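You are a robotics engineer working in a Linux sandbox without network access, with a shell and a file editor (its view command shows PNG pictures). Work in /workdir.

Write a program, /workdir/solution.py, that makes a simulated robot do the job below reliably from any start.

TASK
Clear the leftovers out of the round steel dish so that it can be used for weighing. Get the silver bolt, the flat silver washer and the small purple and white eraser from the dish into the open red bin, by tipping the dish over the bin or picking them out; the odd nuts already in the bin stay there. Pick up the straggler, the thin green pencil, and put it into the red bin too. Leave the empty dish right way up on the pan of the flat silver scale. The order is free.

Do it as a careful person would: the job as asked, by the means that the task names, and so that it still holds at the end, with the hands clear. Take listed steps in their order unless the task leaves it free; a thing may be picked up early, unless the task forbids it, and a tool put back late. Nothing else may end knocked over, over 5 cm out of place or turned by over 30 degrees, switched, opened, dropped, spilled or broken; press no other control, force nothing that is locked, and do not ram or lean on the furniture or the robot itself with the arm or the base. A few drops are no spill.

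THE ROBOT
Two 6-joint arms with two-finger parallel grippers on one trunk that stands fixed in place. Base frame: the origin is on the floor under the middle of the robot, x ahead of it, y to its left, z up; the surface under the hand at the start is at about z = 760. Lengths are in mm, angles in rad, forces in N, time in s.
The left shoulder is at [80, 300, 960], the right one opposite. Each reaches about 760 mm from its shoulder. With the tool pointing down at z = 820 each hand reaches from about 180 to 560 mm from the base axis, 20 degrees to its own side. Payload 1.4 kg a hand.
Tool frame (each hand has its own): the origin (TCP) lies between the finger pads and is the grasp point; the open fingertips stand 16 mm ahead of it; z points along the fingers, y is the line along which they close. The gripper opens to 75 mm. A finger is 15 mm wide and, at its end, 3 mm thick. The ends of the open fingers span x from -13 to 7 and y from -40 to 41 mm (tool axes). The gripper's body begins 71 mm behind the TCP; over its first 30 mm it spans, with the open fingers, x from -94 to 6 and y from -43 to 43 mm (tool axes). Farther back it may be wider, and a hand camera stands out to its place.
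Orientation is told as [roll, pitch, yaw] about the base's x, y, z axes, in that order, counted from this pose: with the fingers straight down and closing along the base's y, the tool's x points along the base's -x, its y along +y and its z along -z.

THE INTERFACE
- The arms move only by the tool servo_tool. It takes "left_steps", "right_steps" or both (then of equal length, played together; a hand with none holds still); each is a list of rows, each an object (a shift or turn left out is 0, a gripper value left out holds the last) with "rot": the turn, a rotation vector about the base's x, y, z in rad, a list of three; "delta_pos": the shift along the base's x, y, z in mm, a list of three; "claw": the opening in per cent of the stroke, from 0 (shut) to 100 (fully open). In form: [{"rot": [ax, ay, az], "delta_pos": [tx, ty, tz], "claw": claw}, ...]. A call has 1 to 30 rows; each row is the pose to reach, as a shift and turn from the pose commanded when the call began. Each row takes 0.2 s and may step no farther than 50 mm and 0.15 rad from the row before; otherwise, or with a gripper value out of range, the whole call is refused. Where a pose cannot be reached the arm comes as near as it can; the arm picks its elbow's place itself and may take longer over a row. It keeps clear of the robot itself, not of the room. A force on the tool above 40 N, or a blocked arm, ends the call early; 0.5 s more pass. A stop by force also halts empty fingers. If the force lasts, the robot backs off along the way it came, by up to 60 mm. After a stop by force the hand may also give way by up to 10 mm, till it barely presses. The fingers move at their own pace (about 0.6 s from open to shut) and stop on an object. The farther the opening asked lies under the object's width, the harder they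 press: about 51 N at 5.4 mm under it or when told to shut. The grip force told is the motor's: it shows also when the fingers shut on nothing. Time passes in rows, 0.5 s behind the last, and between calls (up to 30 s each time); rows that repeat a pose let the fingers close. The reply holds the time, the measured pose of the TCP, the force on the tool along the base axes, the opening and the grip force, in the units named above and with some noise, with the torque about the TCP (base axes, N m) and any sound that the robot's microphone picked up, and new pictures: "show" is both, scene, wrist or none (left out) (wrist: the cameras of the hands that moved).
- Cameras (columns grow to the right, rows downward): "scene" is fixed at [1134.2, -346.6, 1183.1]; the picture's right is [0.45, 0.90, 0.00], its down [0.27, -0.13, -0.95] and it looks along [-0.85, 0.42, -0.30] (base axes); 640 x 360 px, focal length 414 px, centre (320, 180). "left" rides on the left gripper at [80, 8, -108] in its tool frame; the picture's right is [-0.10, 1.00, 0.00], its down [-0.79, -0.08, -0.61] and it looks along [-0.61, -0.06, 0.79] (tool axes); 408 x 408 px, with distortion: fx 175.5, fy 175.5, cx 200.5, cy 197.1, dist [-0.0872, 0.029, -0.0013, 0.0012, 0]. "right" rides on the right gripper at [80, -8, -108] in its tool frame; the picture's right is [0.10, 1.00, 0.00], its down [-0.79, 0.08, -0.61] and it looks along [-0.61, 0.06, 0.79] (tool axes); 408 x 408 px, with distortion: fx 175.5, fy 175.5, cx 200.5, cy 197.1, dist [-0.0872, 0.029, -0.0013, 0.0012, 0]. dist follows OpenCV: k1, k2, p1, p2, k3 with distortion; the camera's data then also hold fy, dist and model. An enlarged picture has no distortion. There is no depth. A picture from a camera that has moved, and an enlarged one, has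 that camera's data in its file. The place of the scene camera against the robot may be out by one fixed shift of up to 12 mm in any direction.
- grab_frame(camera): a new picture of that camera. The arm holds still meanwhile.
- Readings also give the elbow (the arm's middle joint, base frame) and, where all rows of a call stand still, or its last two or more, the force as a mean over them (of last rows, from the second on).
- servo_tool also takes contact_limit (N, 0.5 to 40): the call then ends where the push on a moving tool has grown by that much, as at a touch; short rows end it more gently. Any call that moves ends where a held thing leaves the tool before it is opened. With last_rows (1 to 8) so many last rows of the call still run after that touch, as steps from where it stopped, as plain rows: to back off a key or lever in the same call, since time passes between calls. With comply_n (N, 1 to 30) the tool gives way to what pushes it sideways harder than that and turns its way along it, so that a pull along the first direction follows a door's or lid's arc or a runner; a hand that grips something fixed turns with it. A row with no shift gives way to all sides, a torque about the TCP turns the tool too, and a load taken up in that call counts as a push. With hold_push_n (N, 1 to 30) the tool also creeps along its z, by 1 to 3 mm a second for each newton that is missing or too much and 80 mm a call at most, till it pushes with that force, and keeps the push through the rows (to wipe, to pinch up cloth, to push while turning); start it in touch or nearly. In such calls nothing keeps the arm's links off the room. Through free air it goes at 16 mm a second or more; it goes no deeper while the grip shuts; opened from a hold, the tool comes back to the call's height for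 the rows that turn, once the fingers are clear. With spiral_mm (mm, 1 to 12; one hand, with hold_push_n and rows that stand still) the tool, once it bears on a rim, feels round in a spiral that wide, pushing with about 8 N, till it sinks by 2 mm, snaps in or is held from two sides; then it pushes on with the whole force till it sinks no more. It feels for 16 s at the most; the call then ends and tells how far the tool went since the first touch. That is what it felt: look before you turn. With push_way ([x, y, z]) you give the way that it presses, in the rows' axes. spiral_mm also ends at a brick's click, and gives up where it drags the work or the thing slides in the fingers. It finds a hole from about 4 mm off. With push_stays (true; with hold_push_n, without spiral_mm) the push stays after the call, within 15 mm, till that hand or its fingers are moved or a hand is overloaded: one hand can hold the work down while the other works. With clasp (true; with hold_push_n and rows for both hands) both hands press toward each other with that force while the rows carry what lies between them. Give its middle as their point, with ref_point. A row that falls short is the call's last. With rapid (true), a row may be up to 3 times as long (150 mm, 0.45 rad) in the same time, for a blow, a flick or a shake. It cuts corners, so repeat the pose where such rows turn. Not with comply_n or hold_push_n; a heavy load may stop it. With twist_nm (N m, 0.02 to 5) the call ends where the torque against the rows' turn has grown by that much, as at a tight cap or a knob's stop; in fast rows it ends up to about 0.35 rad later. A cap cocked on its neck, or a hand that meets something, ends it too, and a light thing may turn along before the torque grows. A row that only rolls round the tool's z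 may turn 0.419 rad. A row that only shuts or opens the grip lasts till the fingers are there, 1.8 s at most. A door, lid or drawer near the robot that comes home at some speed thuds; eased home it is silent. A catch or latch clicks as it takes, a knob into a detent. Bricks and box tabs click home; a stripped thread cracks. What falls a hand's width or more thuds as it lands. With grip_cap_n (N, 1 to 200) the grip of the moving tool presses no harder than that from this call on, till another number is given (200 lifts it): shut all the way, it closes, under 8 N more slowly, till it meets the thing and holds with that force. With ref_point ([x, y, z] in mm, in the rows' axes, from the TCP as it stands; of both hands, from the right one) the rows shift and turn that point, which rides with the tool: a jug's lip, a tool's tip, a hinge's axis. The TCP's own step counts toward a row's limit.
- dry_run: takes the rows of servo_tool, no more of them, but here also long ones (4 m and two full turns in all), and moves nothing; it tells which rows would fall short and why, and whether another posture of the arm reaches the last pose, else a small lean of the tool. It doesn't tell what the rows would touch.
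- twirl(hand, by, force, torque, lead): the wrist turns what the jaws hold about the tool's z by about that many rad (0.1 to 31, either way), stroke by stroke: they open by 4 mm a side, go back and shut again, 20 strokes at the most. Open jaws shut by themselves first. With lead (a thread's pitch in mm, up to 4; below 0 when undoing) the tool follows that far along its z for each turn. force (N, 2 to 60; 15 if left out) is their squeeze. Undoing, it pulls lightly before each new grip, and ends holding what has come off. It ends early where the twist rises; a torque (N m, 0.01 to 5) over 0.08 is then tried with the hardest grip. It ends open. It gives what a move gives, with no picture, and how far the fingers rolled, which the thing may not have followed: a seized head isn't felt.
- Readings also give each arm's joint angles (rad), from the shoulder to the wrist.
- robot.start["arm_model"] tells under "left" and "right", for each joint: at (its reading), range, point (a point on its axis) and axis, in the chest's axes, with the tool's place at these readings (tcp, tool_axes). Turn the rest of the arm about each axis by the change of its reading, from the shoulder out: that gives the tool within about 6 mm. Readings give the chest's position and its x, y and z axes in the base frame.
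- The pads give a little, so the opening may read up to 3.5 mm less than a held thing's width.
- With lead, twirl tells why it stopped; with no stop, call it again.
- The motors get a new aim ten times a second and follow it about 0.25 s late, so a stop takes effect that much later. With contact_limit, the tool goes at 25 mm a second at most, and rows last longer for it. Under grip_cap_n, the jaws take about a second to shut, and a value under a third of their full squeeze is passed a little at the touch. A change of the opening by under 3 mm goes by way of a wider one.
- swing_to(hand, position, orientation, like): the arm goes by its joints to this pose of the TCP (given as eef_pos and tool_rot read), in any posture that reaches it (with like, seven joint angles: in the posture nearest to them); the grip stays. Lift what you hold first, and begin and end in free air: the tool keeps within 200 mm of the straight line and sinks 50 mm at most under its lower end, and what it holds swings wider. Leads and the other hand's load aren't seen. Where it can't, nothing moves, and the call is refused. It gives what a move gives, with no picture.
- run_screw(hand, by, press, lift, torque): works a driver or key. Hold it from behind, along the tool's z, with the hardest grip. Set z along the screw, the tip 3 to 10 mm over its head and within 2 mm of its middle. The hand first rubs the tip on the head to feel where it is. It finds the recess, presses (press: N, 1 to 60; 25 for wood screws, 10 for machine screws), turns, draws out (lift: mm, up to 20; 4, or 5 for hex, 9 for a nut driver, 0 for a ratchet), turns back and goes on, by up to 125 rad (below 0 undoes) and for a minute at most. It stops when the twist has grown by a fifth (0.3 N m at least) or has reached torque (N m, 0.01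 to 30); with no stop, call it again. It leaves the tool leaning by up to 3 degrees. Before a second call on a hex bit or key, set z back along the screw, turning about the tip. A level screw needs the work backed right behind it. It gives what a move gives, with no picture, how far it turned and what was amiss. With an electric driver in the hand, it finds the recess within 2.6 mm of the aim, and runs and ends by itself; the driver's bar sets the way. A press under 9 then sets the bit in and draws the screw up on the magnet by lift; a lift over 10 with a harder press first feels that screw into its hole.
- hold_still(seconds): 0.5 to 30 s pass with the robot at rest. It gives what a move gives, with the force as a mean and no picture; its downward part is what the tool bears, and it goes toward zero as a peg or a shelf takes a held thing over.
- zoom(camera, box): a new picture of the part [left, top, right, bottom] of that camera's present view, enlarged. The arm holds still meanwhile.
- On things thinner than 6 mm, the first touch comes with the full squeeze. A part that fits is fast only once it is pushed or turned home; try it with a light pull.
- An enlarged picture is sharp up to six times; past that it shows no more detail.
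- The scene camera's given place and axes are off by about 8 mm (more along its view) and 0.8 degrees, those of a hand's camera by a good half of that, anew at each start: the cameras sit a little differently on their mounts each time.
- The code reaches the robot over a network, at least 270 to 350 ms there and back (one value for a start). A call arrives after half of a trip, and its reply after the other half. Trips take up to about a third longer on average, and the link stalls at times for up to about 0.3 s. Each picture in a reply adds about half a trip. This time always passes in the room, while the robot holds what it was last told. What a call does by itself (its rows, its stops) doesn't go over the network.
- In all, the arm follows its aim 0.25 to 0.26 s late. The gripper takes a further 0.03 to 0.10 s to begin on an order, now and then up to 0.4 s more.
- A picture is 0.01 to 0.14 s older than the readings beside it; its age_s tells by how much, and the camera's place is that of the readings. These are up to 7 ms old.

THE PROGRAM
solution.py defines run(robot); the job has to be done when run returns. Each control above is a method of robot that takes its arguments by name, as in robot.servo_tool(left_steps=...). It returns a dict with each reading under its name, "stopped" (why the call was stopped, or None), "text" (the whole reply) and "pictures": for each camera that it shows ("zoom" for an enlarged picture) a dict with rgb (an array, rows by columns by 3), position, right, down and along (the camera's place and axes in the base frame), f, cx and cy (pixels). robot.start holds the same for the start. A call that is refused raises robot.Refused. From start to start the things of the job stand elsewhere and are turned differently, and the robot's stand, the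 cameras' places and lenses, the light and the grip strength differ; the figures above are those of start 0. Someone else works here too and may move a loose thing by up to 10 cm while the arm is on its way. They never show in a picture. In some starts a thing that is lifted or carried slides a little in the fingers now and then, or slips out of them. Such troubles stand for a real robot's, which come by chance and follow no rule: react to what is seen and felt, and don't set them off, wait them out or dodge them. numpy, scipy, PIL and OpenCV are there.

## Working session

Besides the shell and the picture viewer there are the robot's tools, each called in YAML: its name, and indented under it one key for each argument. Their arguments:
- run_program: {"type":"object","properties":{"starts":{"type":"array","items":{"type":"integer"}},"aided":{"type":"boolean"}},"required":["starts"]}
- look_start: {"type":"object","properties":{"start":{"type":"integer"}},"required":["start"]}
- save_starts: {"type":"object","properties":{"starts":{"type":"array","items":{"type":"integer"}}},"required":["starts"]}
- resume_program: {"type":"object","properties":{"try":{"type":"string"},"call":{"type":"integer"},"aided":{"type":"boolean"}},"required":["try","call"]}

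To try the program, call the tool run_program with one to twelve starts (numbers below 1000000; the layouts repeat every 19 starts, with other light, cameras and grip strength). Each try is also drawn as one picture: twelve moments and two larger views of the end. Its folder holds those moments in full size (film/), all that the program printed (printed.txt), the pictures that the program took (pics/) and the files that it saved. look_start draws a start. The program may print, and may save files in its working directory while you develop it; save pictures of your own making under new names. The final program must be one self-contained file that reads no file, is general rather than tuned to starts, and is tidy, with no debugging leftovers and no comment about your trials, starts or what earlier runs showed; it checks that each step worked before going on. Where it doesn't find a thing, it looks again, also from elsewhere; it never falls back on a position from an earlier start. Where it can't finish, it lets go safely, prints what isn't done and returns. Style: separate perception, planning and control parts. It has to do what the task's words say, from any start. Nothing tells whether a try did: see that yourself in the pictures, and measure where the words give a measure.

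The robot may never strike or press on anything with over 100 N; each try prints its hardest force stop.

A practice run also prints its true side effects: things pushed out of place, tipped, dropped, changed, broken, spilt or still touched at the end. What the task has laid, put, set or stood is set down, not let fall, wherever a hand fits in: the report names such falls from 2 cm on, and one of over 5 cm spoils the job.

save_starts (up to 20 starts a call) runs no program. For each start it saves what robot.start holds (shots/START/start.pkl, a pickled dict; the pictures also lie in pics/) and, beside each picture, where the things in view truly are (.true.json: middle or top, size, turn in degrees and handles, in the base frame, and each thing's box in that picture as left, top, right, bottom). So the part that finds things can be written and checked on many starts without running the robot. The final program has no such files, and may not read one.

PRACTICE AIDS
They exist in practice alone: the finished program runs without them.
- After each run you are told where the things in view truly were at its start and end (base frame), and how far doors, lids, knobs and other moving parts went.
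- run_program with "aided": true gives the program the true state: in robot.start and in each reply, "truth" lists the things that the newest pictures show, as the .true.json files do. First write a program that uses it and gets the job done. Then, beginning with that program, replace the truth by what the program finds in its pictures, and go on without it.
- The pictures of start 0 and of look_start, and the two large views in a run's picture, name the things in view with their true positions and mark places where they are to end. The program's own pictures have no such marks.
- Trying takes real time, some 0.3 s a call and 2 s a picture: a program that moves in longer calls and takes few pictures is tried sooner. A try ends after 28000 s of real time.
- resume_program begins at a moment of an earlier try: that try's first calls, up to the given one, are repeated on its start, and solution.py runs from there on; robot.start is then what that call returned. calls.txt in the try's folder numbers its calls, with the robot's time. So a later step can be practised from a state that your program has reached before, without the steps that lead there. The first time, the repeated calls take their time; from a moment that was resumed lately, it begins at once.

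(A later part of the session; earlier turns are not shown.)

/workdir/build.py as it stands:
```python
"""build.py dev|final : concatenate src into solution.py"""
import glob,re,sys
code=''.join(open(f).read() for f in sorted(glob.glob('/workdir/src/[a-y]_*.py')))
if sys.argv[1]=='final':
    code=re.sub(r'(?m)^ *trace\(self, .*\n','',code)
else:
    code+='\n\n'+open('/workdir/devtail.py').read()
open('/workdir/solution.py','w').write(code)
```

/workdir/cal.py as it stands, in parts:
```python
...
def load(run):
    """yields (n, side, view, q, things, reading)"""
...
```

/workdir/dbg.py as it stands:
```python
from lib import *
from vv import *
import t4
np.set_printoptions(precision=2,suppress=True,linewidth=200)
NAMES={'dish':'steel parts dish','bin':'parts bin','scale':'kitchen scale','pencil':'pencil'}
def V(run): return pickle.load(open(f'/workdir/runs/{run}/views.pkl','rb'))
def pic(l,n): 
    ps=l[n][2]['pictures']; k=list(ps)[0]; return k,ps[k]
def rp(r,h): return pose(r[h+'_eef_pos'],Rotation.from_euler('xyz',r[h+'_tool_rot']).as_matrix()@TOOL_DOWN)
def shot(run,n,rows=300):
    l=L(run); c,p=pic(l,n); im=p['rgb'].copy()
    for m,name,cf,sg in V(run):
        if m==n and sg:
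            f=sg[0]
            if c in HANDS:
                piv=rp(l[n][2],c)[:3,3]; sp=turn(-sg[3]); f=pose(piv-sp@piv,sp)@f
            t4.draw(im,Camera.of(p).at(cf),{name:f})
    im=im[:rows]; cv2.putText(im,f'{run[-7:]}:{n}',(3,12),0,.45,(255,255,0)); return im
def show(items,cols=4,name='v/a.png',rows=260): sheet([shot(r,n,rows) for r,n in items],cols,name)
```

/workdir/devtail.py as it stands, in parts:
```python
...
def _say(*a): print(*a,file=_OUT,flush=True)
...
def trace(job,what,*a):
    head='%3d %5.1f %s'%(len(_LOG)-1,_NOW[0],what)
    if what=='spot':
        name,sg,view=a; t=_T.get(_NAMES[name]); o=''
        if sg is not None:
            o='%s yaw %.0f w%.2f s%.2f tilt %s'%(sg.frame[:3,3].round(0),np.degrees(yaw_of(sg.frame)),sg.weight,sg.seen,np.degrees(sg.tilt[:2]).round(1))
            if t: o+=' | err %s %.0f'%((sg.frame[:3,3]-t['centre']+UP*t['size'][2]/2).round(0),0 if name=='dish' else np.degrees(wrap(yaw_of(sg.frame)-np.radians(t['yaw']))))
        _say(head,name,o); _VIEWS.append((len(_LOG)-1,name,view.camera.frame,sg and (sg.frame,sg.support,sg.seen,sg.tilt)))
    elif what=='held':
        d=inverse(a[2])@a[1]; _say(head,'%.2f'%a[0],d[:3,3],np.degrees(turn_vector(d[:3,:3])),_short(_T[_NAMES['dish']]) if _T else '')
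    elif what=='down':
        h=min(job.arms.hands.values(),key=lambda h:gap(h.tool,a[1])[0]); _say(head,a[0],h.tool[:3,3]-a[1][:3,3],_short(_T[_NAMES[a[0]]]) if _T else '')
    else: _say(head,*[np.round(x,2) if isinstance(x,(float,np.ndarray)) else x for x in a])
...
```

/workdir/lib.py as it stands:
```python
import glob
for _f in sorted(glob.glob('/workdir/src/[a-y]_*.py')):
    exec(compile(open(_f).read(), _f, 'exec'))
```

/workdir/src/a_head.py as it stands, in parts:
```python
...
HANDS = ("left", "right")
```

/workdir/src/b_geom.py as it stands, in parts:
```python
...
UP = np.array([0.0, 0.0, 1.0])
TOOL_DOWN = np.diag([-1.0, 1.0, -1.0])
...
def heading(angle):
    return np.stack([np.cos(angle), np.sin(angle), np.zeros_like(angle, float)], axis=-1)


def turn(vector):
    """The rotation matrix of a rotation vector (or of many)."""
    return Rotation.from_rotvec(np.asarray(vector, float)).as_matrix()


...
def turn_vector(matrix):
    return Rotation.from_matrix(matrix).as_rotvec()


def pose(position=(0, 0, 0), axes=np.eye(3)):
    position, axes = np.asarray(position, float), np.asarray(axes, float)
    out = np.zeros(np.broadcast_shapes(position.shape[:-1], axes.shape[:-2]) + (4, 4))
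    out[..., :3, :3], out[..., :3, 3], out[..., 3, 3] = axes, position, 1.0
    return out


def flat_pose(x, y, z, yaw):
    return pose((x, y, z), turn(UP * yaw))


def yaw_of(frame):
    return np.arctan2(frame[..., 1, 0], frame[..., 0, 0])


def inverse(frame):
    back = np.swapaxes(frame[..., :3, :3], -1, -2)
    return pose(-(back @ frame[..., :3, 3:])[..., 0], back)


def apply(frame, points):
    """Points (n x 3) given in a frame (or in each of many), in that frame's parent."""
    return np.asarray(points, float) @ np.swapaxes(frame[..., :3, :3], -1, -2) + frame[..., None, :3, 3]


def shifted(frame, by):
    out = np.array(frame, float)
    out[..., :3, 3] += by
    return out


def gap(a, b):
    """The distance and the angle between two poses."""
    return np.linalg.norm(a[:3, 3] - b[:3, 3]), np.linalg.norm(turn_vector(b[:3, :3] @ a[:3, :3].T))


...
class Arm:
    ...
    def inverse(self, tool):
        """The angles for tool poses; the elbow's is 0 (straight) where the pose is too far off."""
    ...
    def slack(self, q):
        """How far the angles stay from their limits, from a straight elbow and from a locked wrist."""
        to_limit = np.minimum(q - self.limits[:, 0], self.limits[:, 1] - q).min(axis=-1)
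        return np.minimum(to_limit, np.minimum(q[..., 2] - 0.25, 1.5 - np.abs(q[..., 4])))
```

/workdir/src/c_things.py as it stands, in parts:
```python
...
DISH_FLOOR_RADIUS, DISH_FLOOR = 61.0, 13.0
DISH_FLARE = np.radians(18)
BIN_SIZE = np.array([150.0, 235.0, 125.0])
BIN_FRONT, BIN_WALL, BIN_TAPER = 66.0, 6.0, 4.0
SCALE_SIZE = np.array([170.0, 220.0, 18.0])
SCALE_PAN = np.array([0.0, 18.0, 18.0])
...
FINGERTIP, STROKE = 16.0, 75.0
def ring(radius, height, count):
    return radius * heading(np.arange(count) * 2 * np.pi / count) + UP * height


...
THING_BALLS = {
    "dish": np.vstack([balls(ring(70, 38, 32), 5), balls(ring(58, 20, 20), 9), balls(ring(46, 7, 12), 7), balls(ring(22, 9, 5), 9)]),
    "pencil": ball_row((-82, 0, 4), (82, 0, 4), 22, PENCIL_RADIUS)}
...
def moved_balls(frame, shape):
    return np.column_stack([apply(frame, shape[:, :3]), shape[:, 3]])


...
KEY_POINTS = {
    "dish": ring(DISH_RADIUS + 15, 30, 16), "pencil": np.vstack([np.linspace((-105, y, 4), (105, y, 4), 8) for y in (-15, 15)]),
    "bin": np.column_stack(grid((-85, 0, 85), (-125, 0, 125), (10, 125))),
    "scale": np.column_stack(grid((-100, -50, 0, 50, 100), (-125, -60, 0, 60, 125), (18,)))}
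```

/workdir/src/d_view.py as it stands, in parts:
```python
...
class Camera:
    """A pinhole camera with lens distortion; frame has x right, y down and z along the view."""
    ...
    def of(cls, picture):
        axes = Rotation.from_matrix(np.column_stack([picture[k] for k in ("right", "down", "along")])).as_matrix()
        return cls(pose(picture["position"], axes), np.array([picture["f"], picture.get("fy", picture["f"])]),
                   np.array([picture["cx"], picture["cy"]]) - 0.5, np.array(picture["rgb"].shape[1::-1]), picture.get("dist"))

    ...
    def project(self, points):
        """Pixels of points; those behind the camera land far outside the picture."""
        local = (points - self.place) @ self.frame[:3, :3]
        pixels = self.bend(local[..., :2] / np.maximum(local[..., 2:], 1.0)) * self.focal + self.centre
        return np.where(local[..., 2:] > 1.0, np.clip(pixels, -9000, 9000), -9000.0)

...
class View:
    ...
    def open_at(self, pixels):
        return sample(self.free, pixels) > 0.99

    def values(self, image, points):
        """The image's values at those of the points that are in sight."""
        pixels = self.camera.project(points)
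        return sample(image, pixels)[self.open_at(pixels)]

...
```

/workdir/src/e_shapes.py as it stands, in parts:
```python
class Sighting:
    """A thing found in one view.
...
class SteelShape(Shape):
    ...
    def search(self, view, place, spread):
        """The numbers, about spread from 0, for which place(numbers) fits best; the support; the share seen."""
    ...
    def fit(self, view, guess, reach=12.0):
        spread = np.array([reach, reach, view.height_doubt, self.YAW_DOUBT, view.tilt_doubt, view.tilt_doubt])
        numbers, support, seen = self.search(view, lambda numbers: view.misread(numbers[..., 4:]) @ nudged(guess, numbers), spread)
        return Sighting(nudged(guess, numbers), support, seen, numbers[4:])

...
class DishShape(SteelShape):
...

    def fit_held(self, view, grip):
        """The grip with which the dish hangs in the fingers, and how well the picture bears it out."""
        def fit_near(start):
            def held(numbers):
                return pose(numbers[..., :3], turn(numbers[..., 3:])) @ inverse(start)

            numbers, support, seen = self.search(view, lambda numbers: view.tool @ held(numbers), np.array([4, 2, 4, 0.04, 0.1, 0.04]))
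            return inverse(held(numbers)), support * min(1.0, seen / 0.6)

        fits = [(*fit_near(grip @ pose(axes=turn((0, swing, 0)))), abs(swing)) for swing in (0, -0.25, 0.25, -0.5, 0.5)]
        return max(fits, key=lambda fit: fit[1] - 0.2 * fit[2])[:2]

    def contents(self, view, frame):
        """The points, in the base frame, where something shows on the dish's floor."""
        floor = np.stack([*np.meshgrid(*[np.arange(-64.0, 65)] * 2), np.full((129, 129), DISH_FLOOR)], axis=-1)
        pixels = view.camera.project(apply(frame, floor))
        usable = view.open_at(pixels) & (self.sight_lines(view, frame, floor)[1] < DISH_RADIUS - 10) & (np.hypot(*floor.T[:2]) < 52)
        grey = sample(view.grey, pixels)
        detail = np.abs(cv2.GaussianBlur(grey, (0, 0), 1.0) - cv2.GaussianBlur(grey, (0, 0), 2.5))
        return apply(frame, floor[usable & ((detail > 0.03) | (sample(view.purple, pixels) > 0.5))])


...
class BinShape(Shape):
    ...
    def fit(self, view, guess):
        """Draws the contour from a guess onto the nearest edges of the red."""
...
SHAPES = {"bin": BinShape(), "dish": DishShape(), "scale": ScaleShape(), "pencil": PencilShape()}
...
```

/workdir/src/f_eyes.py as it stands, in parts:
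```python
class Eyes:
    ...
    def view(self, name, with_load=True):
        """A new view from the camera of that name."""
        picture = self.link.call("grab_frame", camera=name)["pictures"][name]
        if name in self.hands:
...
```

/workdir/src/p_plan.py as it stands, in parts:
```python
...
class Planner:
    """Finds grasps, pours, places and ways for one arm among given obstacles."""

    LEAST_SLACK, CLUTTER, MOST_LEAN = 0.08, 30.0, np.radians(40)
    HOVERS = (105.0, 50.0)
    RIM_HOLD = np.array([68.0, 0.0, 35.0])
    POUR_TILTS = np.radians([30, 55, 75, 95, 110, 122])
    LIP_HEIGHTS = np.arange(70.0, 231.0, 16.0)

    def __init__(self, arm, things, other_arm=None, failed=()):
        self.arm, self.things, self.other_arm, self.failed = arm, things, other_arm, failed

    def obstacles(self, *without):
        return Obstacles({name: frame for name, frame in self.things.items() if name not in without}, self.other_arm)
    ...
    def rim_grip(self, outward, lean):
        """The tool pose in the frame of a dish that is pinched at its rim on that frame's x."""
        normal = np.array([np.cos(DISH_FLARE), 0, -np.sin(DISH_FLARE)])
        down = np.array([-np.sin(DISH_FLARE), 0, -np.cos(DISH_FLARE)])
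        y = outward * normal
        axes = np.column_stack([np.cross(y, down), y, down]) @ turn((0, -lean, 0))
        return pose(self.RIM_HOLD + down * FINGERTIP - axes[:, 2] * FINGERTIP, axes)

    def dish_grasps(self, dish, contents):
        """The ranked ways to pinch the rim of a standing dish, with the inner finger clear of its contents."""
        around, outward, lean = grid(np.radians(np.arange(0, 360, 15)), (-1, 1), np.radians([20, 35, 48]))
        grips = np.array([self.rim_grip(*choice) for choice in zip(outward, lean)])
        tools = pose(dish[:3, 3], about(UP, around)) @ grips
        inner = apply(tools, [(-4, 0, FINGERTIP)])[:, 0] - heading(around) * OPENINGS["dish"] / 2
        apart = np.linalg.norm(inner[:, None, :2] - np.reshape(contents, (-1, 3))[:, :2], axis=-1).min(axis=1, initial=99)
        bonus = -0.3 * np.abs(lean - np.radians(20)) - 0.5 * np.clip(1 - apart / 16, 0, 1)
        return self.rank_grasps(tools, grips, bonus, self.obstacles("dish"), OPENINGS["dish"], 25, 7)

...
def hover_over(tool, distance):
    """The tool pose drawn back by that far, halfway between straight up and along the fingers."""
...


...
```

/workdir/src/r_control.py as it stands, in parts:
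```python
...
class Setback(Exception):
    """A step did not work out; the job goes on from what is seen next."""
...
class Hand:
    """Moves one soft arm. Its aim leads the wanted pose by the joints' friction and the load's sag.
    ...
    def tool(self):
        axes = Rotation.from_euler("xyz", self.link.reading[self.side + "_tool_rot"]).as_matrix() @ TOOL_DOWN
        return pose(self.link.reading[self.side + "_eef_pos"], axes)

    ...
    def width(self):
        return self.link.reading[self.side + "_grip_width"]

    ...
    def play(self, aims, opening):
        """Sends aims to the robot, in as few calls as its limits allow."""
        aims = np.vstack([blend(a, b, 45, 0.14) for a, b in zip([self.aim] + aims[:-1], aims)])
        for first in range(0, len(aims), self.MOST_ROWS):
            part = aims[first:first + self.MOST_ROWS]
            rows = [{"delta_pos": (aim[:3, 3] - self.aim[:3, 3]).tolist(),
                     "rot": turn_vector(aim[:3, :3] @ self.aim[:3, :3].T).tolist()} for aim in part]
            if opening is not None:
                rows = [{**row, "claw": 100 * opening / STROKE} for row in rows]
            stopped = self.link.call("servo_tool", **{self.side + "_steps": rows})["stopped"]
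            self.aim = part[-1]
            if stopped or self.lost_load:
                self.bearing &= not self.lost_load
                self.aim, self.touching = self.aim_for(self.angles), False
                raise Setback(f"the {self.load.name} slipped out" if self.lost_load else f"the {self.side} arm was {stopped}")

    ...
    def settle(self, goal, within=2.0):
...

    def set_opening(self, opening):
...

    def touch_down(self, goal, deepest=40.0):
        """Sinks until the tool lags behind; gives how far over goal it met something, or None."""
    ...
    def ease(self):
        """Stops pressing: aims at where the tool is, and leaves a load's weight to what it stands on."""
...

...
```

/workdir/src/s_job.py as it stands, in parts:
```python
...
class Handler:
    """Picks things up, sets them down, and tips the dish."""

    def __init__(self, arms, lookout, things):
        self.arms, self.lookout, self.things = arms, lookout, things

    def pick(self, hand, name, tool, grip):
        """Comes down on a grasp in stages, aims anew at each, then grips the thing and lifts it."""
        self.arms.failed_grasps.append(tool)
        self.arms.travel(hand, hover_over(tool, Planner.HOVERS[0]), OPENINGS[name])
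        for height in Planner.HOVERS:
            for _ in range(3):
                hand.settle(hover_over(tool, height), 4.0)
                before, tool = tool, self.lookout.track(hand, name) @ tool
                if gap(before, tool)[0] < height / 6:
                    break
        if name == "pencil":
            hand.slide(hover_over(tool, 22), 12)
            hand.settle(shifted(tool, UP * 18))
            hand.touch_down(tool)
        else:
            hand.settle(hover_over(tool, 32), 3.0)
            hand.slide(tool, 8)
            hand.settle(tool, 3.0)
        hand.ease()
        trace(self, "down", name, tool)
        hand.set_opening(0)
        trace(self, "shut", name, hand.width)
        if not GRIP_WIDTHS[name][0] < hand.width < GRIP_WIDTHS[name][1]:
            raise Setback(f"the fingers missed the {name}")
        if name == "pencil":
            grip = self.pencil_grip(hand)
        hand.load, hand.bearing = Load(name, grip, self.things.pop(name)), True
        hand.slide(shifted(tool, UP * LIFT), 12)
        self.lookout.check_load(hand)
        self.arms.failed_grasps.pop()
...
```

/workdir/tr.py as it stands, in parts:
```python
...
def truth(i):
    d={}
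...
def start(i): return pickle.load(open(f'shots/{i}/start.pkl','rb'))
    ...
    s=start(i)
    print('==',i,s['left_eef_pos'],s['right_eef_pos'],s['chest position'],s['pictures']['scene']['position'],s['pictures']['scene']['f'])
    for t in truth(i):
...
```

View /workdir/v/a.png

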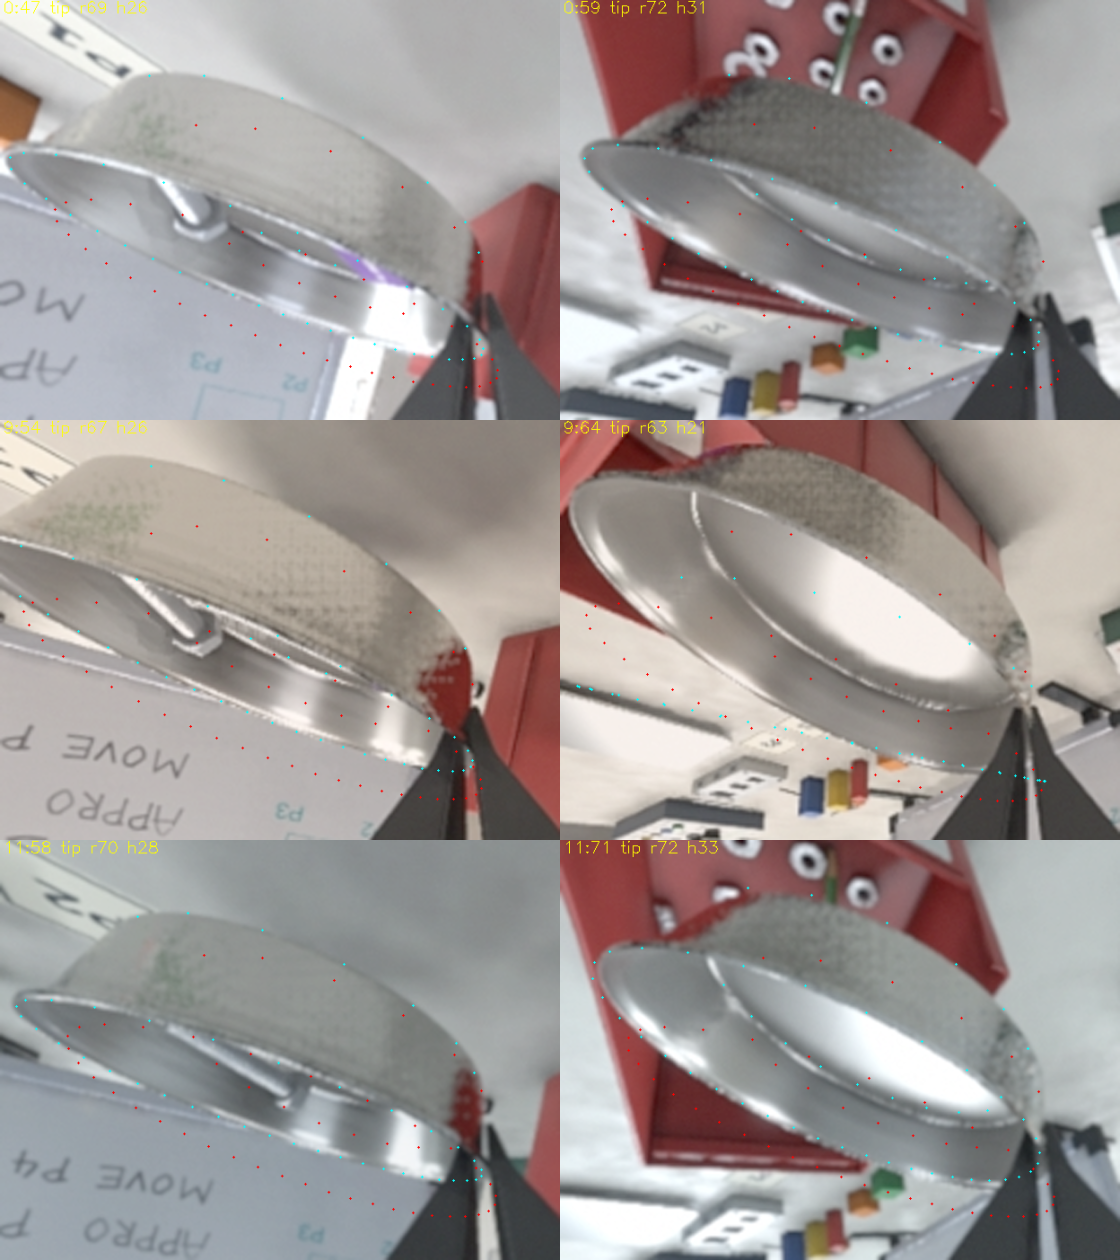

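```bash
cd /workdir && python - <<'E'
s=open('src/e_shapes.py').read()
a=s.index('    def fit_held('); b=s.index('    def contents(')
s=s[:a]+'''    def fit_held(self, view, grip):
        """How the dish hangs in the fingers, where it may have slid and swung, and how well the picture bears that out."""
        def fit_near(start):
            def held(numbers):
                return pose(numbers[..., :3], turn(numbers[..., 3:])) @ inverse(start)

            numbers, support, seen = self.search(view, lambda numbers: view.tool @ held(numbers), np.array([4, 2, 4, 0.05, 0.08, 0.05]))
            return inverse(held(numbers)), support * min(1.0, seen / 0.6)

        at_tip = pose((0, 0, FINGERTIP))
        fits = [fit_near(shifted(grip, -slide * DISH_WALL) @ at_tip @ pose(axes=turn((0, swing, 0))) @ inverse(at_tip))
                for slide in (0, 9) for swing in (0, -0.2, 0.2, -0.4, 0.4)]
        return fit_near(max(fits, key=lambda fit: fit[1] - 0.15 * gap(fit[0], grip)[1])[0])

'''+s[b:]
open('src/e_shapes.py','w').write(s)
s=open('src/c_things.py').read()
s=s.replace('''DISH_FLARE = np.radians(18)
''','''DISH_FLARE = np.radians(18)
DISH_WALL = np.array([-np.sin(DISH_FLARE), 0, -np.cos(DISH_FLARE)])
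''')
open('src/c_things.py','w').write(s)
s=open('src/p_plan.py').read()
a=s.index('        normal = np.array([np.cos(DISH_FLARE)'); b=s.index('    def dish_grasps(')
s=s[:a]+'''        y = outward * np.cross(DISH_WALL, (0, 1, 0))
        axes = np.column_stack([np.cross(y, DISH_WALL), y, DISH_WALL]) @ turn((0, -lean, 0))
        return pose(self.TIP_IN_DISH - axes[:, 2] * FINGERTIP, axes)

'''+s[b:]
s=s.replace("RIM_HOLD = np.array([68.0, 0.0, 35.0])","TIP_IN_DISH = np.array([64.0, 0.0, 19.0])")
open('src/p_plan.py','w').write(s)
E
python - <<'E'
import os; os.chdir('/workdir')
from cal import *
print(np.cross(DISH_WALL,(0,1,0)))
S=SHAPES['dish']
for run,i in zip(['007_start0']+['008_start%d'%i for i in (4,6,7,9,11,12)],(4,4,5,1,4,4,2)):
    ns=[int(l.split()[0]) for l in open(f'runs/{run}/out.txt') if ' held ' in l]; D={d['n']:d for d in load(run)}
    P=Planner(D[ns[0]]['arm'],{}); g=[P.rim_grip(o,np.radians(l)) for o in(-1,1) for l in(20,35,48)][i]; o=''
    for n in ns:
        g2,s=S.fit_held(D[n]['view'],g); d=inverse(g2)@g; tip=apply(g2,[(0,0,16)])[0]; o+=' | %.2f r%.0f h%.0f %s'%(s,np.hypot(*tip[:2]),tip[2],np.degrees(turn_vector(d[:3,:3])).round(0))
    print(run[9:],i,o)
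E
```

```text
[ 0.95  0.   -0.31]
0 4  | 0.95 r68 h26 [1. 6. 5.] | 0.81 r74 h33 [0. 4. 1.] | 0.87 r71 h29 [3. 5. 7.] | 1.02 r72 h33 [-0.  3.  1.]
4 4  | 1.02 r70 h23 [3. 6. 3.] | 1.02 r72 h27 [5. 6. 3.] | 0.97 r69 h25 [-0. -1.  1.] | 0.86 r69 h24 [2. 1. 3.]
6 5  | 0.97 r65 h20 [-1.  2.  6.] | 1.04 r70 h31 [-2.  3.  0.] | 0.99 r72 h31 [-1.  4.  0.] | 0.91 r68 h22 [ 1. -2.  3.]
7 1  | 0.99 r68 h28 [-3.  7. -5.] | 1.02 r66 h29 [-0.  2. -2.] | 1.13 r70 h32 [-1.  2. -2.] | 1.07 r67 h34 [ 1.  3. -2.]
9 4  | 0.96 r68 h26 [1. 8. 6.] | 0.86 r70 h31 [-4.  4.  1.] | 0.95 r69 h33 [ 1. -4.  4.]
11 4  | 0.95 r68 h27 [ 1. 10.  4.] | 0.89 r70 h28 [-0.  7.  1.] | 0.91 r71 h33 [2. 3. 3.] | 0.98 r70 h32 [ 2. -1.  3.]
12 2  | 0.90 r66 h21 [-1. -2. -2.] | 1.10 r69 h24 [-3. -3.  0.] | 1.09 r68 h24 [-5. -2. -1.] | 0.96 r64 h22 [ 2. -7.  1.]
```

```bash
cd /workdir && python - <<'E'
s=open('src/s_job.py').read()
a=s.index('        if name == "pencil":\n            hand.slide(hover_over(tool, 22), 12)'); b=s.index('        hand.set_opening(0)')
s=s[:a]+'''        if name == "pencil":
            hand.slide(hover_over(tool, 22), 12)
            hand.settle(shifted(tool, UP * 18))
        else:
            hand.settle(hover_over(tool, 34), 3.0)
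            hand.slide(hover_over(tool, 8), 8)
        met = hand.touch_down(tool)
        trace(self, "down", name, tool)
        hand.ease()
        if met is None or met > self.HIGHEST_TOUCH[name]:
            raise Setback(f"the fingers did not come down beside the {name}")
'''+s[b:]
s=s.replace('''    """Picks things up, sets them down, and tips the dish."""

''','''    """Picks things up, sets them down, and tips the dish."""

    HIGHEST_TOUCH = {"dish": 15.0, "pencil": 28.0}

''')
open('src/s_job.py','w').write(s)
s=open('devtail.py').read()
s=s.replace("d=inverse(a[2])@a[1]; _say(head,'%.2f'%a[0],d[:3,3],np.degrees(turn_vector(d[:3,:3])),","d=inverse(a[2])@a[1]; tip=apply(a[2],[(0,0,16)])[0]; _say(head,'%.2f r%.0f h%.0f'%(a[0],np.hypot(*tip[:2]),tip[2]),np.degrees(turn_vector(d[:3,:3])).round(0),'lean %.0f'%np.degrees(np.arcsin(a[2][:3,0]@DISH_WALL)),")
open('devtail.py','w').write(s)
E
python build.py dev; python -c "import solution"
```

```text
(no output)
```

run_program:
  starts: [2,8,9,12]
  aided: true

```text
start 2: the program ran to its end; ended at 96 s after 43 calls; force stops 0; side effects: none; picture: runs/009_start2/film.png
truly, at the start (base frame, mm): bolt middle [594.0, 60.0, 783.0], turned -90.0 degrees; parts bin middle [448.0, 322.0, 822.0], turned -25.0 degrees; eraser middle [526.0, 60.0, 780.0], turned -90.0 degrees; washer middle [562.0, 60.0, 775.0], turned -90.0 degrees; pencil middle [509.0, -41.0, 764.0], turned 2.0 degrees; steel parts dish middle [559.0, 60.0, 781.0], turned -90.0 degrees; kitchen scale pan top [557.0, -240.0, 778.0], turned -90.0 degrees; kitchen scale tare button middle [453.0, -295.0, 779.0], slid to -0.0 (shut 0.0, open 2.0); nut middle [422.0, 269.0, 768.0], turned 118.0 degrees; nut middle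 [439.0, 305.0, 768.0], turned 95.0 degrees; nut middle [453.0, 260.0, 768.0], turned 113.0 degrees; nut middle [473.0, 294.0, 768.0], turned 113.0 degrees; kitchen scale middle [539.0, -240.0, 769.0], turned -90.0 degrees; marker pen middle [704.0, 200.0, 769.0], turned -82.0 degrees; marker pen middle [754.0, 190.0, 769.0], turned -94.0 degrees
truly, at the end (base frame, mm): bolt middle [594.0, 60.0, 783.0], turned -90.0 degrees; parts bin middle [448.0, 322.0, 822.0], turned -25.0 degrees; eraser middle [526.0, 60.0, 780.0], turned -90.0 degrees; washer middle [562.0, 60.0, 775.0], turned -90.0 degrees; pencil middle [461.0, 311.0, 768.0], turned 64.0 degrees; steel parts dish middle [559.0, 60.0, 781.0], turned -90.0 degrees; kitchen scale pan top [557.0, -240.0, 778.0], turned -90.0 degrees; marker pen middle [704.0, 200.0, 769.0], turned -82.0 degrees; nut middle [422.0, 270.0, 768.0], turned 118.0 degrees; marker pen middle [754.0, 190.0, 769.0], turned -94.0 degrees; nut middle [395.0, 287.0, 768.0], turned 112.0 degrees; nut middle [408.0, 318.0, 768.0], turned 82.0 degrees; board eraser middle [824.0, 175.0, 776.0], turned -78.0 degrees; wooden cube middle [824.0, 55.0, 780.0], turned -76.0 degrees; wooden cube middle [844.0, -30.0, 780.0], turned -101.0 degrees; kitchen scale tare button middle [453.0, -295.0, 779.0], slid to -0.0 (shut 0.0, open 2.0)
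truly, parts that move: kitchen scale tare button slides from 0 (shut) to 2 (open) mm: -0 at the start, -0 to -0 on the way, -0 at the end
ValueError: Expected `rot_vec` to have shape (3,) or (N, 3), got (7, 1, 3)

start 8: the program ran to its end; ended at 43 s after 15 calls; force stops 0; side effects: none; picture: runs/009_start8/film.png
truly, at the start (base frame, mm): bolt middle [571.0, 60.0, 783.0], turned -90.0 degrees; parts bin middle [501.0, 291.0, 822.0], turned -147.0 degrees; eraser middle [503.0, 60.0, 780.0], turned -90.0 degrees; washer middle [539.0, 60.0, 775.0], turned -90.0 degrees; pencil middle [628.0, -86.0, 764.0], turned -8.0 degrees; steel parts dish middle [536.0, 60.0, 781.0], turned -90.0 degrees; kitchen scale pan top [534.0, -240.0, 778.0], turned -90.0 degrees; kitchen scale tare button middle [430.0, -295.0, 779.0], slid to -0.0 (shut 0.0, open 2.0); nut middle [470.0, 341.0, 768.0], turned -4.0 degrees; nut middle [492.0, 308.0, 768.0], turned -26.0 degrees; nut middle [499.0, 354.0, 768.0], turned -10.0 degrees; nut middle [518.0, 327.0, 768.0], turned -40.0 degrees; kitchen scale middle [516.0, -240.0, 769.0], turned -90.0 degrees; nut middle [541.0, 290.0, 768.0], turned -44.0 degrees; marker pen middle [681.0, 200.0, 769.0], turned -82.0 degrees; marker pen middle [731.0, 190.0, 769.0], turned -94.0 degrees
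truly, at the end (base frame, mm): bolt middle [571.0, 60.0, 783.0], turned -90.0 degrees; parts bin middle [501.0, 291.0, 822.0], turned -147.0 degrees; eraser middle [503.0, 60.0, 780.0], turned -90.0 degrees; washer middle [539.0, 60.0, 775.0], turned -90.0 degrees; pencil middle [628.0, -86.0, 764.0], turned -8.0 degrees; steel parts dish middle [536.0, 60.0, 781.0], turned -90.0 degrees; kitchen scale pan top [534.0, -240.0, 778.0], turned -90.0 degrees; nut middle [541.0, 290.0, 768.0], turned -44.0 degrees; nut middle [492.0, 308.0, 768.0], turned -26.0 degrees; nut middle [518.0, 327.0, 768.0], turned -40.0 degrees; marker pen middle [681.0, 200.0, 769.0], turned -82.0 degrees; nut middle [499.0, 354.0, 768.0], turned -10.0 degrees; marker pen middle [731.0, 190.0, 769.0], turned -94.0 degrees; board eraser middle [801.0, 175.0, 776.0], turned -78.0 degrees; wooden cube middle [801.0, 55.0, 780.0], turned -76.0 degrees; kitchen scale tare button middle [430.0, -295.0, 779.0], slid to -0.0 (shut 0.0, open 2.0)
truly, parts that move: kitchen scale tare button slides from 0 (shut) to 2 (open) mm: -0 at the start, -0 to -0 on the way, -0 at the end
ValueError: Expected `rot_vec` to have shape (3,) or (N, 3), got (7, 1, 3)

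start 9: the program ran to its end; ended at 101 s after 47 calls; force stops 0; side effects: none; picture: runs/009_start9/film.png
truly, at the start (base frame, mm): bolt middle [555.0, 182.0, 783.0], turned -90.0 degrees; parts bin middle [450.0, 391.0, 822.0], turned 89.0 degrees; eraser middle [487.0, 182.0, 780.0], turned -90.0 degrees; washer middle [523.0, 182.0, 775.0], turned -90.0 degrees; pencil middle [488.0, 35.0, 764.0], turned 156.0 degrees; steel parts dish middle [520.0, 182.0, 781.0], turned -90.0 degrees; kitchen scale pan top [518.0, -118.0, 778.0], turned -90.0 degrees; nut middle [427.0, 358.0, 768.0], turned -168.0 degrees; nut middle [470.0, 356.0, 768.0], turned -164.0 degrees; nut middle [469.0, 389.0, 768.0], turned -151.0 degrees; kitchen scale tare button middle [414.0, -173.0, 779.0], slid to -0.0 (shut 0.0, open 2.0); nut middle [503.0, 357.0, 768.0], turned -134.0 degrees; nut middle [466.0, 425.0, 768.0], turned -133.0 degrees; nut middle [505.0, 421.0, 768.0], turned -133.0 degrees; kitchen scale middle [500.0, -118.0, 769.0], turned -90.0 degrees; marker pen middle [665.0, 322.0, 769.0], turned -82.0 degrees
truly, at the end (base frame, mm): bolt middle [555.0, 182.0, 783.0], turned -90.0 degrees; parts bin middle [450.0, 391.0, 822.0], turned 89.0 degrees; eraser middle [487.0, 182.0, 780.0], turned -90.0 degrees; washer middle [523.0, 182.0, 775.0], turned -90.0 degrees; steel parts dish middle [520.0, 182.0, 781.0], turned -90.0 degrees; kitchen scale pan top [518.0, -118.0, 778.0], turned -90.0 degrees; marker pen middle [665.0, 322.0, 769.0], turned -82.0 degrees; kitchen scale middle [500.0, -118.0, 769.0], turned -90.0 degrees; marker pen middle [715.0, 312.0, 769.0], turned -94.0 degrees; wooden cube middle [785.0, 177.0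, 780.0], turned -76.0 degrees; board eraser middle [765.0, 297.0, 776.0], turned -78.0 degrees; kitchen scale tare button middle [414.0, -173.0, 779.0], slid to -0.0 (shut 0.0, open 2.0); wooden cube middle [805.0, 92.0, 780.0], turned -101.0 degrees; square peg middle [815.0, -3.0, 797.0], turned -99.0 degrees; square peg middle [823.0, -73.0, 797.0], turned -92.0 degrees
truly, parts that move: kitchen scale tare button slides from 0 (shut) to 2 (open) mm: -0 at the start, -0 to -0 on the way, -0 at the end; run button slides from 0 (shut) to 4 (open) mm: -0 at the start, -0 to -0 on the way, -0 at the end
ValueError: Expected `rot_vec` to have shape (3,) or (N, 3), got (7, 1, 3)

start 12: the program ran to its end; ended at 27 s after 9 calls; force stops 0; side effects: none; picture: runs/009_start12/film.png
truly, at the start (base frame, mm): bolt middle [555.0, 111.0, 783.0], turned -90.0 degrees; parts bin middle [445.0, 364.0, 822.0], turned 30.0 degrees; eraser middle [487.0, 111.0, 780.0], turned -90.0 degrees; washer middle [523.0, 111.0, 775.0], turned -90.0 degrees; pencil middle [589.0, -2.0, 764.0], turned 168.0 degrees; steel parts dish middle [520.0, 111.0, 781.0], turned -90.0 degrees; kitchen scale pan top [518.0, -189.0, 778.0], turned -90.0 degrees; kitchen scale tare button middle [414.0, -244.0, 779.0], slid to -0.0 (shut 0.0, open 2.0); kitchen scale middle [500.0, -189.0, 769.0], turned -90.0 degrees; marker pen middle [665.0, 251.0, 769.0], turned -82.0 degrees; marker pen middle [715.0, 241.0, 769.0], turned -94.0 degrees; square peg middle [815.0, -214.0, 797.0], turned -85.0 degrees; park button middle [708.0, -604.0, 814.0], slid to -0.0 (shut 0.0, open 4.0); joint selector middle [775.0, -528.0, 821.0], turned to -67.5 degrees (shut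 -68.0, open 68.0)
truly, at the end (base frame, mm): bolt middle [555.0, 111.0, 783.0], turned -90.0 degrees; parts bin middle [445.0, 364.0, 822.0], turned 30.0 degrees; eraser middle [487.0, 111.0, 780.0], turned -90.0 degrees; washer middle [523.0, 111.0, 775.0], turned -90.0 degrees; pencil middle [589.0, -2.0, 764.0], turned 168.0 degrees; steel parts dish middle [520.0, 111.0, 781.0], turned -90.0 degrees; kitchen scale pan top [518.0, -189.0, 778.0], turned -90.0 degrees; marker pen middle [665.0, 251.0, 769.0], turned -82.0 degrees; marker pen middle [715.0, 241.0, 769.0], turned -94.0 degrees; wooden cube middle [785.0, 106.0, 780.0], turned -76.0 degrees; nut middle [473.0, 312.0, 768.0], turned 172.0 degrees; nut middle [443.0, 301.0, 768.0], turned 167.0 degrees; nut middle [499.0, 332.0, 768.0], turned 168.0 degrees; wooden cube middle [805.0, 21.0, 780.0], turned -101.0 degrees; board eraser middle [775.0, 226.0, 776.0], turned -78.0 degrees; nut middle [426.0, 329.0, 768.0], turned 137.0 degrees
truly, parts that move: kitchen scale tare button slides from 0 (shut) to 2 (open) mm: -0 at the start, -0 to -0 on the way, -0 at the end; park button slides from 0 (shut) to 4 (open) mm: -0 at the start, -0 to -0 on the way, -0 at the end; joint selector turns from -68 (shut) to 68 (open) degrees: -67.5 at the start, -67.5 to -67.5 on the way, -67.5 at the end
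ValueError: Expected `rot_vec` to have shape (3,) or (N, 3), got (10, 36, 3)
```

```bash
cd /workdir && python - <<'E'
s=open('src/b_geom.py').read()
s=s.replace('''    return Rotation.from_rotvec(np.asarray(vector, float)).as_matrix()
''','''    vector = np.asarray(vector, float)
    return Rotation.from_rotvec(vector.reshape(-1, 3)).as_matrix().reshape(vector.shape + (3,))
''')
open('src/b_geom.py','w').write(s)
E
cat > mock.py <<'E'
"""mock.py [-v] [-e EVENTS] starts... : logic test with true poses instead of pictures"""
from lib import *
from tr import *
import traceback,time
NAMES={'dish':'steel parts dish','bin':'parts bin','scale':'kitchen scale','pencil':'pencil'}
class Refused(Exception): pass
class Mock:
    Refused=Refused
    def __init__(s,i,events,seed):
        s.start=start(i); s.rnd=np.random.default_rng(seed); T={t['name']:t for t in truth(i)}; s.ev=set(events); s.t=0; s.log=[]
        s.T={n:flat_pose(*T[tn]['centre'][:2],760,np.radians(T[tn]['yaw'])) for n,tn in NAMES.items()}
        class L: reading=s.start
        s.H={h:Hand(L,h) for h in HANDS}; s.tool={h:s.H[h].tool for h in HANDS}; s.cmd=dict(s.tool); s.w={h:75. for h in HANDS}; s.held={h:None for h in HANDS}
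        s.cam={h:inverse(s.tool[h])@Camera.of(s.start['pictures'][h]).frame for h in HANDS}; s.full=True; s.worst=99
    def inside(s,n,p,size): return np.all(np.abs(apply(inverse(s.T[n]),p[None])[0,:2])<size[:2]/2)
    def level(s,p): return 778 if s.inside('scale',p,SCALE_SIZE) else 764 if s.inside('bin',p,BIN_SIZE) else 760
    def drop(s,h):
        n=s.held[h][0]; s.held[h]=None; f=s.T[n]; z=s.level(f[:3,3])
        if f[2,3]-z>15: s.log.append('fall %s %.0f'%(n,f[2,3]-z))
        s.T[n]=flat_pose(*f[:2,3],z,yaw_of(f))
    def servo_tool(s,**k):
        (key,rows),=[x for x in k.items() if x[0].endswith('steps')]; h=key[:-6]; c0=s.cmd[h]; stopped=None; assert len(rows)<=30
        for r in rows:
            s.t+=.2; c=pose(c0[:3,3]+r['delta_pos'],turn(r['rot'])@c0[:3,:3]); d,a=gap(c,s.cmd[h]); assert d<=50 and a<=.15; s.cmd[h]=c; arm=s.H[h].arm
            if arm.slack(arm.inverse(c))<-.02: s.log.append('unreachable')
            if s.held[h]:
                n,g=s.held[h]; b=moved_balls(c@inverse(g),THING_BALLS[n]); c=shifted(c,UP*max(0,s.level(b[:,:3].mean(0))-(b[:,2]-b[:,3]).min())); s.T[n]=c@inverse(g)
                if n=='dish' and s.T[n][2,2]<0 and s.full:
                    lip=apply(s.T[n],ring(74,42,36)); s.full=False
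                    if not s.inside('bin',lip[lip[:,2].argmin()],BIN_SIZE-40): s.log.append('SPILL')
                if 'slip'+n in s.ev and s.T[n][2,3]>790: s.ev.remove('slip'+n); s.drop(h); s.w[h]=0; stopped='the held thing left the tool'; s.tool[h]=s.cmd[h]=c; break
                if 'swing'+n in s.ev and s.T[n][2,3]>830: s.ev.remove('swing'+n); s.held[h]=(n,g@pose(axes=turn((0,s.rnd.choice([-.35,.35]),0))))
            else:
                tip=apply(c,[(0,0,16)])[0]; dd=s.T['dish']; lv=dd[2,3]+17 if np.linalg.norm((tip-dd[:3,3])[:2])<74 else s.level(tip)
                c=shifted(c,UP*max(0,lv-tip[2]))
            s.tool[h]=c
            if 'claw' in r:
                w=r['claw']*.75; tip=apply(c,[(0,0,16)])[0]
                if w>10 and s.held[h]: s.drop(h)
                if w==0 and s.w[h]>10:
                    p=apply(inverse(s.T['pencil']),tip[None])[0]; d=apply(inverse(s.T['dish']),tip[None])[0]
                    n='pencil' if abs(p[0])<80 and abs(p[1])<12 and p[2]<6 else 'dish' if abs(np.hypot(*d[:2])-64)<12 and d[2]<35 else None
                    s.held[h]=n and (n,inverse(s.T[n])@c)
                s.w[h]=4. if s.held[h] else w
            for n in s.T:
                if 'move'+n in s.ev and np.linalg.norm((c-s.T[n])[:3,3])<(260 if n=='bin' and s.held[h] else 0 if n=='bin' else 140):
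                    s.ev.remove('move'+n); R={'bin':125,'dish':78,'scale':125,'pencil':35}
                    for _ in range(300):
                        f=shifted(s.T[n],heading(s.rnd.uniform(0,7))*s.rnd.uniform(40,100))
                        if all(np.linalg.norm((f-s.T[m])[:2,3])>min(R[n]+R[m],np.linalg.norm((s.T[n]-s.T[m])[:2,3])) for m in s.T if m!=n): s.T[n]=f; break
        s.t+=.9; return s.read(stopped)
    def read(s,stopped=None):
        r={'stopped':stopped,'time':s.t,'text':''}
        for h in HANDS: r.update({h+'_eef_pos':s.tool[h][:3,3],h+'_tool_rot':Rotation.from_matrix(s.tool[h][:3,:3]@TOOL_DOWN).as_euler('xyz'),h+'_grip_width':s.w[h]})
        return r
    def grab_frame(s,camera):
        p=dict(s.start['pictures'][camera]); s.t+=.5
        if camera in HANDS: f=s.tool[camera]@s.cam[camera]; p.update(position=f[:3,3],right=f[:3,0],down=f[:3,1],along=f[:3,2])
        return {'pictures':{camera:p}}
def patch(M):
    for n,S in SHAPES.items():
        def see(view,n=n):
            seen=view.open_at(view.camera.project(apply(M.T[n],KEY_POINTS[n]))).mean()
            if view.tool is None and 'blind'+n in M.ev or seen<.15 or any(x and x[0]==n for x in M.held.values()) and M.T[n][2,3]>775: return None
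            return Sighting(shifted(M.T[n],M.rnd.normal(size=3)*(10 if view.tool is None else 2)*np.array([1,1,0])),1.,min(1,seen*1.5))
        S.find=lambda view,h,lo,hi,see=see,n=n: see(view) if np.all(M.T[n][:2,3]>np.subtract(lo,40)) and np.all(M.T[n][:2,3]<np.add(hi,40)) else None
        S.fit=lambda view,g,reach=0,see=see,n=n: (see(view) if np.linalg.norm((g-M.T[n])[:2,3])<25 else None) or Sighting(g,.1,1)
    D,B=SHAPES['dish'],SHAPES['bin']
    D.fit_held=lambda view,g:([x[1] for x in M.held.values() if x][0],1.)
    D.contents=lambda view,f: apply(f,np.repeat([(45,0,14),(-40,0,14)],500,0))[:1000*M.full]
    B.shows_inside=lambda view,f,mask:300*M.inside('bin',M.T['pencil'][:3,3],BIN_SIZE); B.overlap=lambda view,f,*a: 1-np.linalg.norm((f-M.T['bin'])[:2,3])/100
import lib
lib.mount_error=lambda *a:None
V='-v' in sys.argv; ev=sys.argv[sys.argv.index('-e')+1].split(',') if '-e' in sys.argv else []
def tr_(job,what,*a):
    if what=='SETBACK': M.log.append(str(a[0]))
    if V and what not in('spot','held','down'): print('  %.0f'%M.t,what,*[np.round(x,2) if isinstance(x,(float,np.ndarray)) else x for x in a])
lib.trace=tr_; lib.print=lambda *a: M.log.append(a[0]) if not a[0].startswith('setback') else 0
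for i in [int(a) for a in sys.argv[1:] if a.isdigit()]:
    M=Mock(i%19,ev,i); patch(M); t0=time.time()
    try: run(M)
    except Exception: M.log.append(traceback.format_exc()[-420:])
    off=np.linalg.norm(M.T['dish'][:3,3]-apply(M.T['scale'],SCALE_PAN[None])[0]); ok=off<20 and not M.full and M.inside('bin',M.T['pencil'][:3,3],BIN_SIZE)
    print(i,'ok' if ok else 'FAIL','%.0fs/%.0f'%(M.t,time.time()-t0),[(k,len(list(g))) for k,g in itertools.groupby(M.log)] or '',flush=True)
E
cat > pm.sh <<'E'
#!/bin/bash
# pm.sh EVENTS first last : mock on two cores
export OMP_NUM_THREADS=1 OPENBLAS_NUM_THREADS=1
python mock.py -e $1 $(seq $2 2 $3) > v/m1.txt 2>&1 & python mock.py -e $1 $(seq $(($2+1)) 2 $3) > v/m2.txt 2>&1; wait; cat v/m1.txt v/m2.txt
E
chmod +x pm.sh; python mock.py -v 8 | tail -60
```

```text
  19 pencil plan -inf
  35 contents 1000
  35 dish plan -2.27
  57 shut dish 4.0
  59 SETBACK the left arm fell short
  63 place -0.19
  65 hold dish 4.0
  66 place -0.06
  73 met 0.41
  92 contents 1000
  92 dish plan -2.3
  113 shut dish 4.0
  116 SETBACK the left arm fell short
  120 place -0.42
  123 hold dish 4.0
  124 place -0.45
  131 met -0.11
  148 contents 1000
  148 dish plan -2.18
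  169 shut dish 4.0
  172 hold dish 4.0
  172 pour -1.0
  181 hold dish 4.0
  182 confirm bin 0.97
  194 poured
  200 hold dish 4.0
  201 place -0.9
  208 hold dish 4.0
  209 confirm scale False
  209 place -0.9
  213 met -0.19
  221 off pan [-11.07  14.9    0.  ]
  225 contents 0
  236 pencil plan -inf
  250 pencil relay right -0.18
  265 shut pencil 4.0
  268 hold pencil 4.0
  268 place -0.0
  271 hold pencil 4.0
  271 place -0.0
  275 met 3.87
  312 shut pencil 4.0
  315 hold pencil 4.0
  315 into bin -0.15
  320 into bin -0.15
  328 confirm bin 0.98
  335 met 0.49
  346 in bin 300 300
8 FAIL 354s/11 [('the left arm fell short', 2)]
```

```bash
cd /workdir && sed -i 's/^lib.mount_error=lambda \*a:None/lib.mount_error=lambda *a:None; THING_WEIGHTS["dish"]=0; Hand.FRICTION*=0/' mock.py && ./pm.sh none 0 18 | tr '\n' ';'; echo; ./pm.sh slipdish,slippencil,movedish,movepencil,swingdish 0 18
```

```text
0 ok 155s/5 ;2 ok 196s/6 ;4 ok 161s/6 [('fall pencil 17', 1)];6 ok 161s/5 ;8 ok 229s/6 ;10 ok 149s/5 ;12 ok 209s/9 [('fall pencil 17', 1)];14 ok 163s/6 [('fall pencil 17', 1)];16 ok 161s/5 [('fall pencil 17', 1)];18 ok 157s/5 ;1 ok 153s/5 ;3 ok 165s/5 ;5 ok 159s/4 ;7 ok 158s/5 ;9 ok 155s/6 [('fall pencil 17', 1)];11 ok 160s/5 ;13 ok 157s/6 [('fall pencil 17', 1)];15 ok 152s/6 [('fall pencil 17', 1)];17 ok 260s/9 [('fall pencil 17', 1)];
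0 ok 320s/10 [('the pencil has moved', 1), ('fall pencil 36', 1), ('the pencil slipped out', 1), ('the dish has moved', 1), ('fall dish 36', 1), ('the dish slipped out', 1)]
2 ok 316s/12 [('the pencil has moved', 1), ('fall pencil 36', 1), ('the pencil slipped out', 1), ('the dish has moved', 1), ('fall dish 36', 1), ('the dish slipped out', 1)]
4 ok 320s/13 [('the pencil has moved', 1), ('fall pencil 36', 1), ('the pencil slipped out', 1), ('fall pencil 17', 1), ('the dish has moved', 1), ('fall dish 36', 1), ('the dish slipped out', 1)]
6 ok 328s/12 [('the pencil has moved', 1), ('fall pencil 36', 1), ('the pencil slipped out', 1), ('the dish has moved', 1), ('fall dish 36', 1), ('the dish slipped out', 1)]
8 ok 428s/12 [('the dish has moved', 1), ('fall dish 36', 1), ('the dish slipped out', 1), ('the pencil has moved', 1), ('fall pencil 36', 1), ('the pencil slipped out', 1)]
10 ok 291s/10 [('the pencil has moved', 1), ('fall pencil 36', 1), ('the pencil slipped out', 1), ('fall dish 36', 1), ('the dish slipped out', 1)]
12 ok 324s/13 [('fall dish 36', 1), ('the dish slipped out', 1), ('fall pencil 36', 1), ('the pencil slipped out', 1), ('fall pencil 17', 1)]
14 ok 318s/15 [('the pencil has moved', 1), ('fall pencil 36', 1), ('the pencil slipped out', 1), ('fall pencil 17', 1), ('fall dish 36', 1), ('the dish slipped out', 1), ('no way to tip the dish over the bin', 1)]
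16 ok 370s/15 [('the pencil has moved', 1), ('the dish has moved', 1), ('fall dish 36', 1), ('the dish slipped out', 1), ('fall pencil 36', 1), ('the pencil slipped out', 1), ('fall pencil 17', 1)]
18 ok 314s/13 [('the pencil has moved', 1), ('fall pencil 36', 1), ('the pencil slipped out', 1), ('the dish has moved', 1), ('fall dish 36', 1), ('the dish slipped out', 1)]
1 ok 287s/9 [('the pencil has moved', 1), ('fall pencil 36', 1), ('the pencil slipped out', 1), ('fall dish 36', 1), ('the dish slipped out', 1)]
3 ok 329s/13 [('the pencil has moved', 1), ('fall pencil 36', 1), ('the pencil slipped out', 1), ('the dish has moved', 1), ('fall dish 36', 1), ('the dish slipped out', 1), ('no way to tip the dish over the bin', 1)]
5 ok 328s/11 [('the pencil has moved', 1), ('fall pencil 36', 1), ('the pencil slipped out', 1), ('the dish has moved', 1), ('fall dish 36', 1), ('the dish slipped out', 1)]
7 ok 289s/11 [('the pencil has moved', 1), ('fall pencil 36', 1), ('the pencil slipped out', 1), ('fall dish 36', 1), ('the dish slipped out', 1), ('no way to tip the dish over the bin', 1)]
9 ok 317s/14 [('the pencil has moved', 1), ('fall pencil 36', 1), ('the pencil slipped out', 1), ('fall pencil 17', 1), ('the dish has moved', 1), ('fall dish 36', 1), ('the dish slipped out', 1)]
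11 ok 317s/12 [('the pencil has moved', 1), ('fall pencil 36', 1), ('the pencil slipped out', 1), ('the dish has moved', 1), ('fall dish 36', 1), ('the dish slipped out', 1)]
13 ok 509s/28 [('the pencil has moved', 1), ('fall pencil 36', 1), ('the pencil slipped out', 1), ('fall pencil 17', 1), ('the dish has moved', 1), ('fall dish 36', 1), ('the dish slipped out', 1), ('no way to tip the dish over the bin', 5)]
15 ok 320s/16 [('the pencil has moved', 1), ('fall pencil 36', 1), ('the pencil slipped out', 1), ('the dish has moved', 1), ('fall dish 36', 1), ('the dish slipped out', 1), ('no way to tip the dish over the bin', 1)]
17 ok 317s/14 [('the dish has moved', 1), ('fall dish 36', 1), ('the dish slipped out', 1), ('fall pencil 36', 1), ('the pencil slipped out', 1), ('fall pencil 17', 1)]
```

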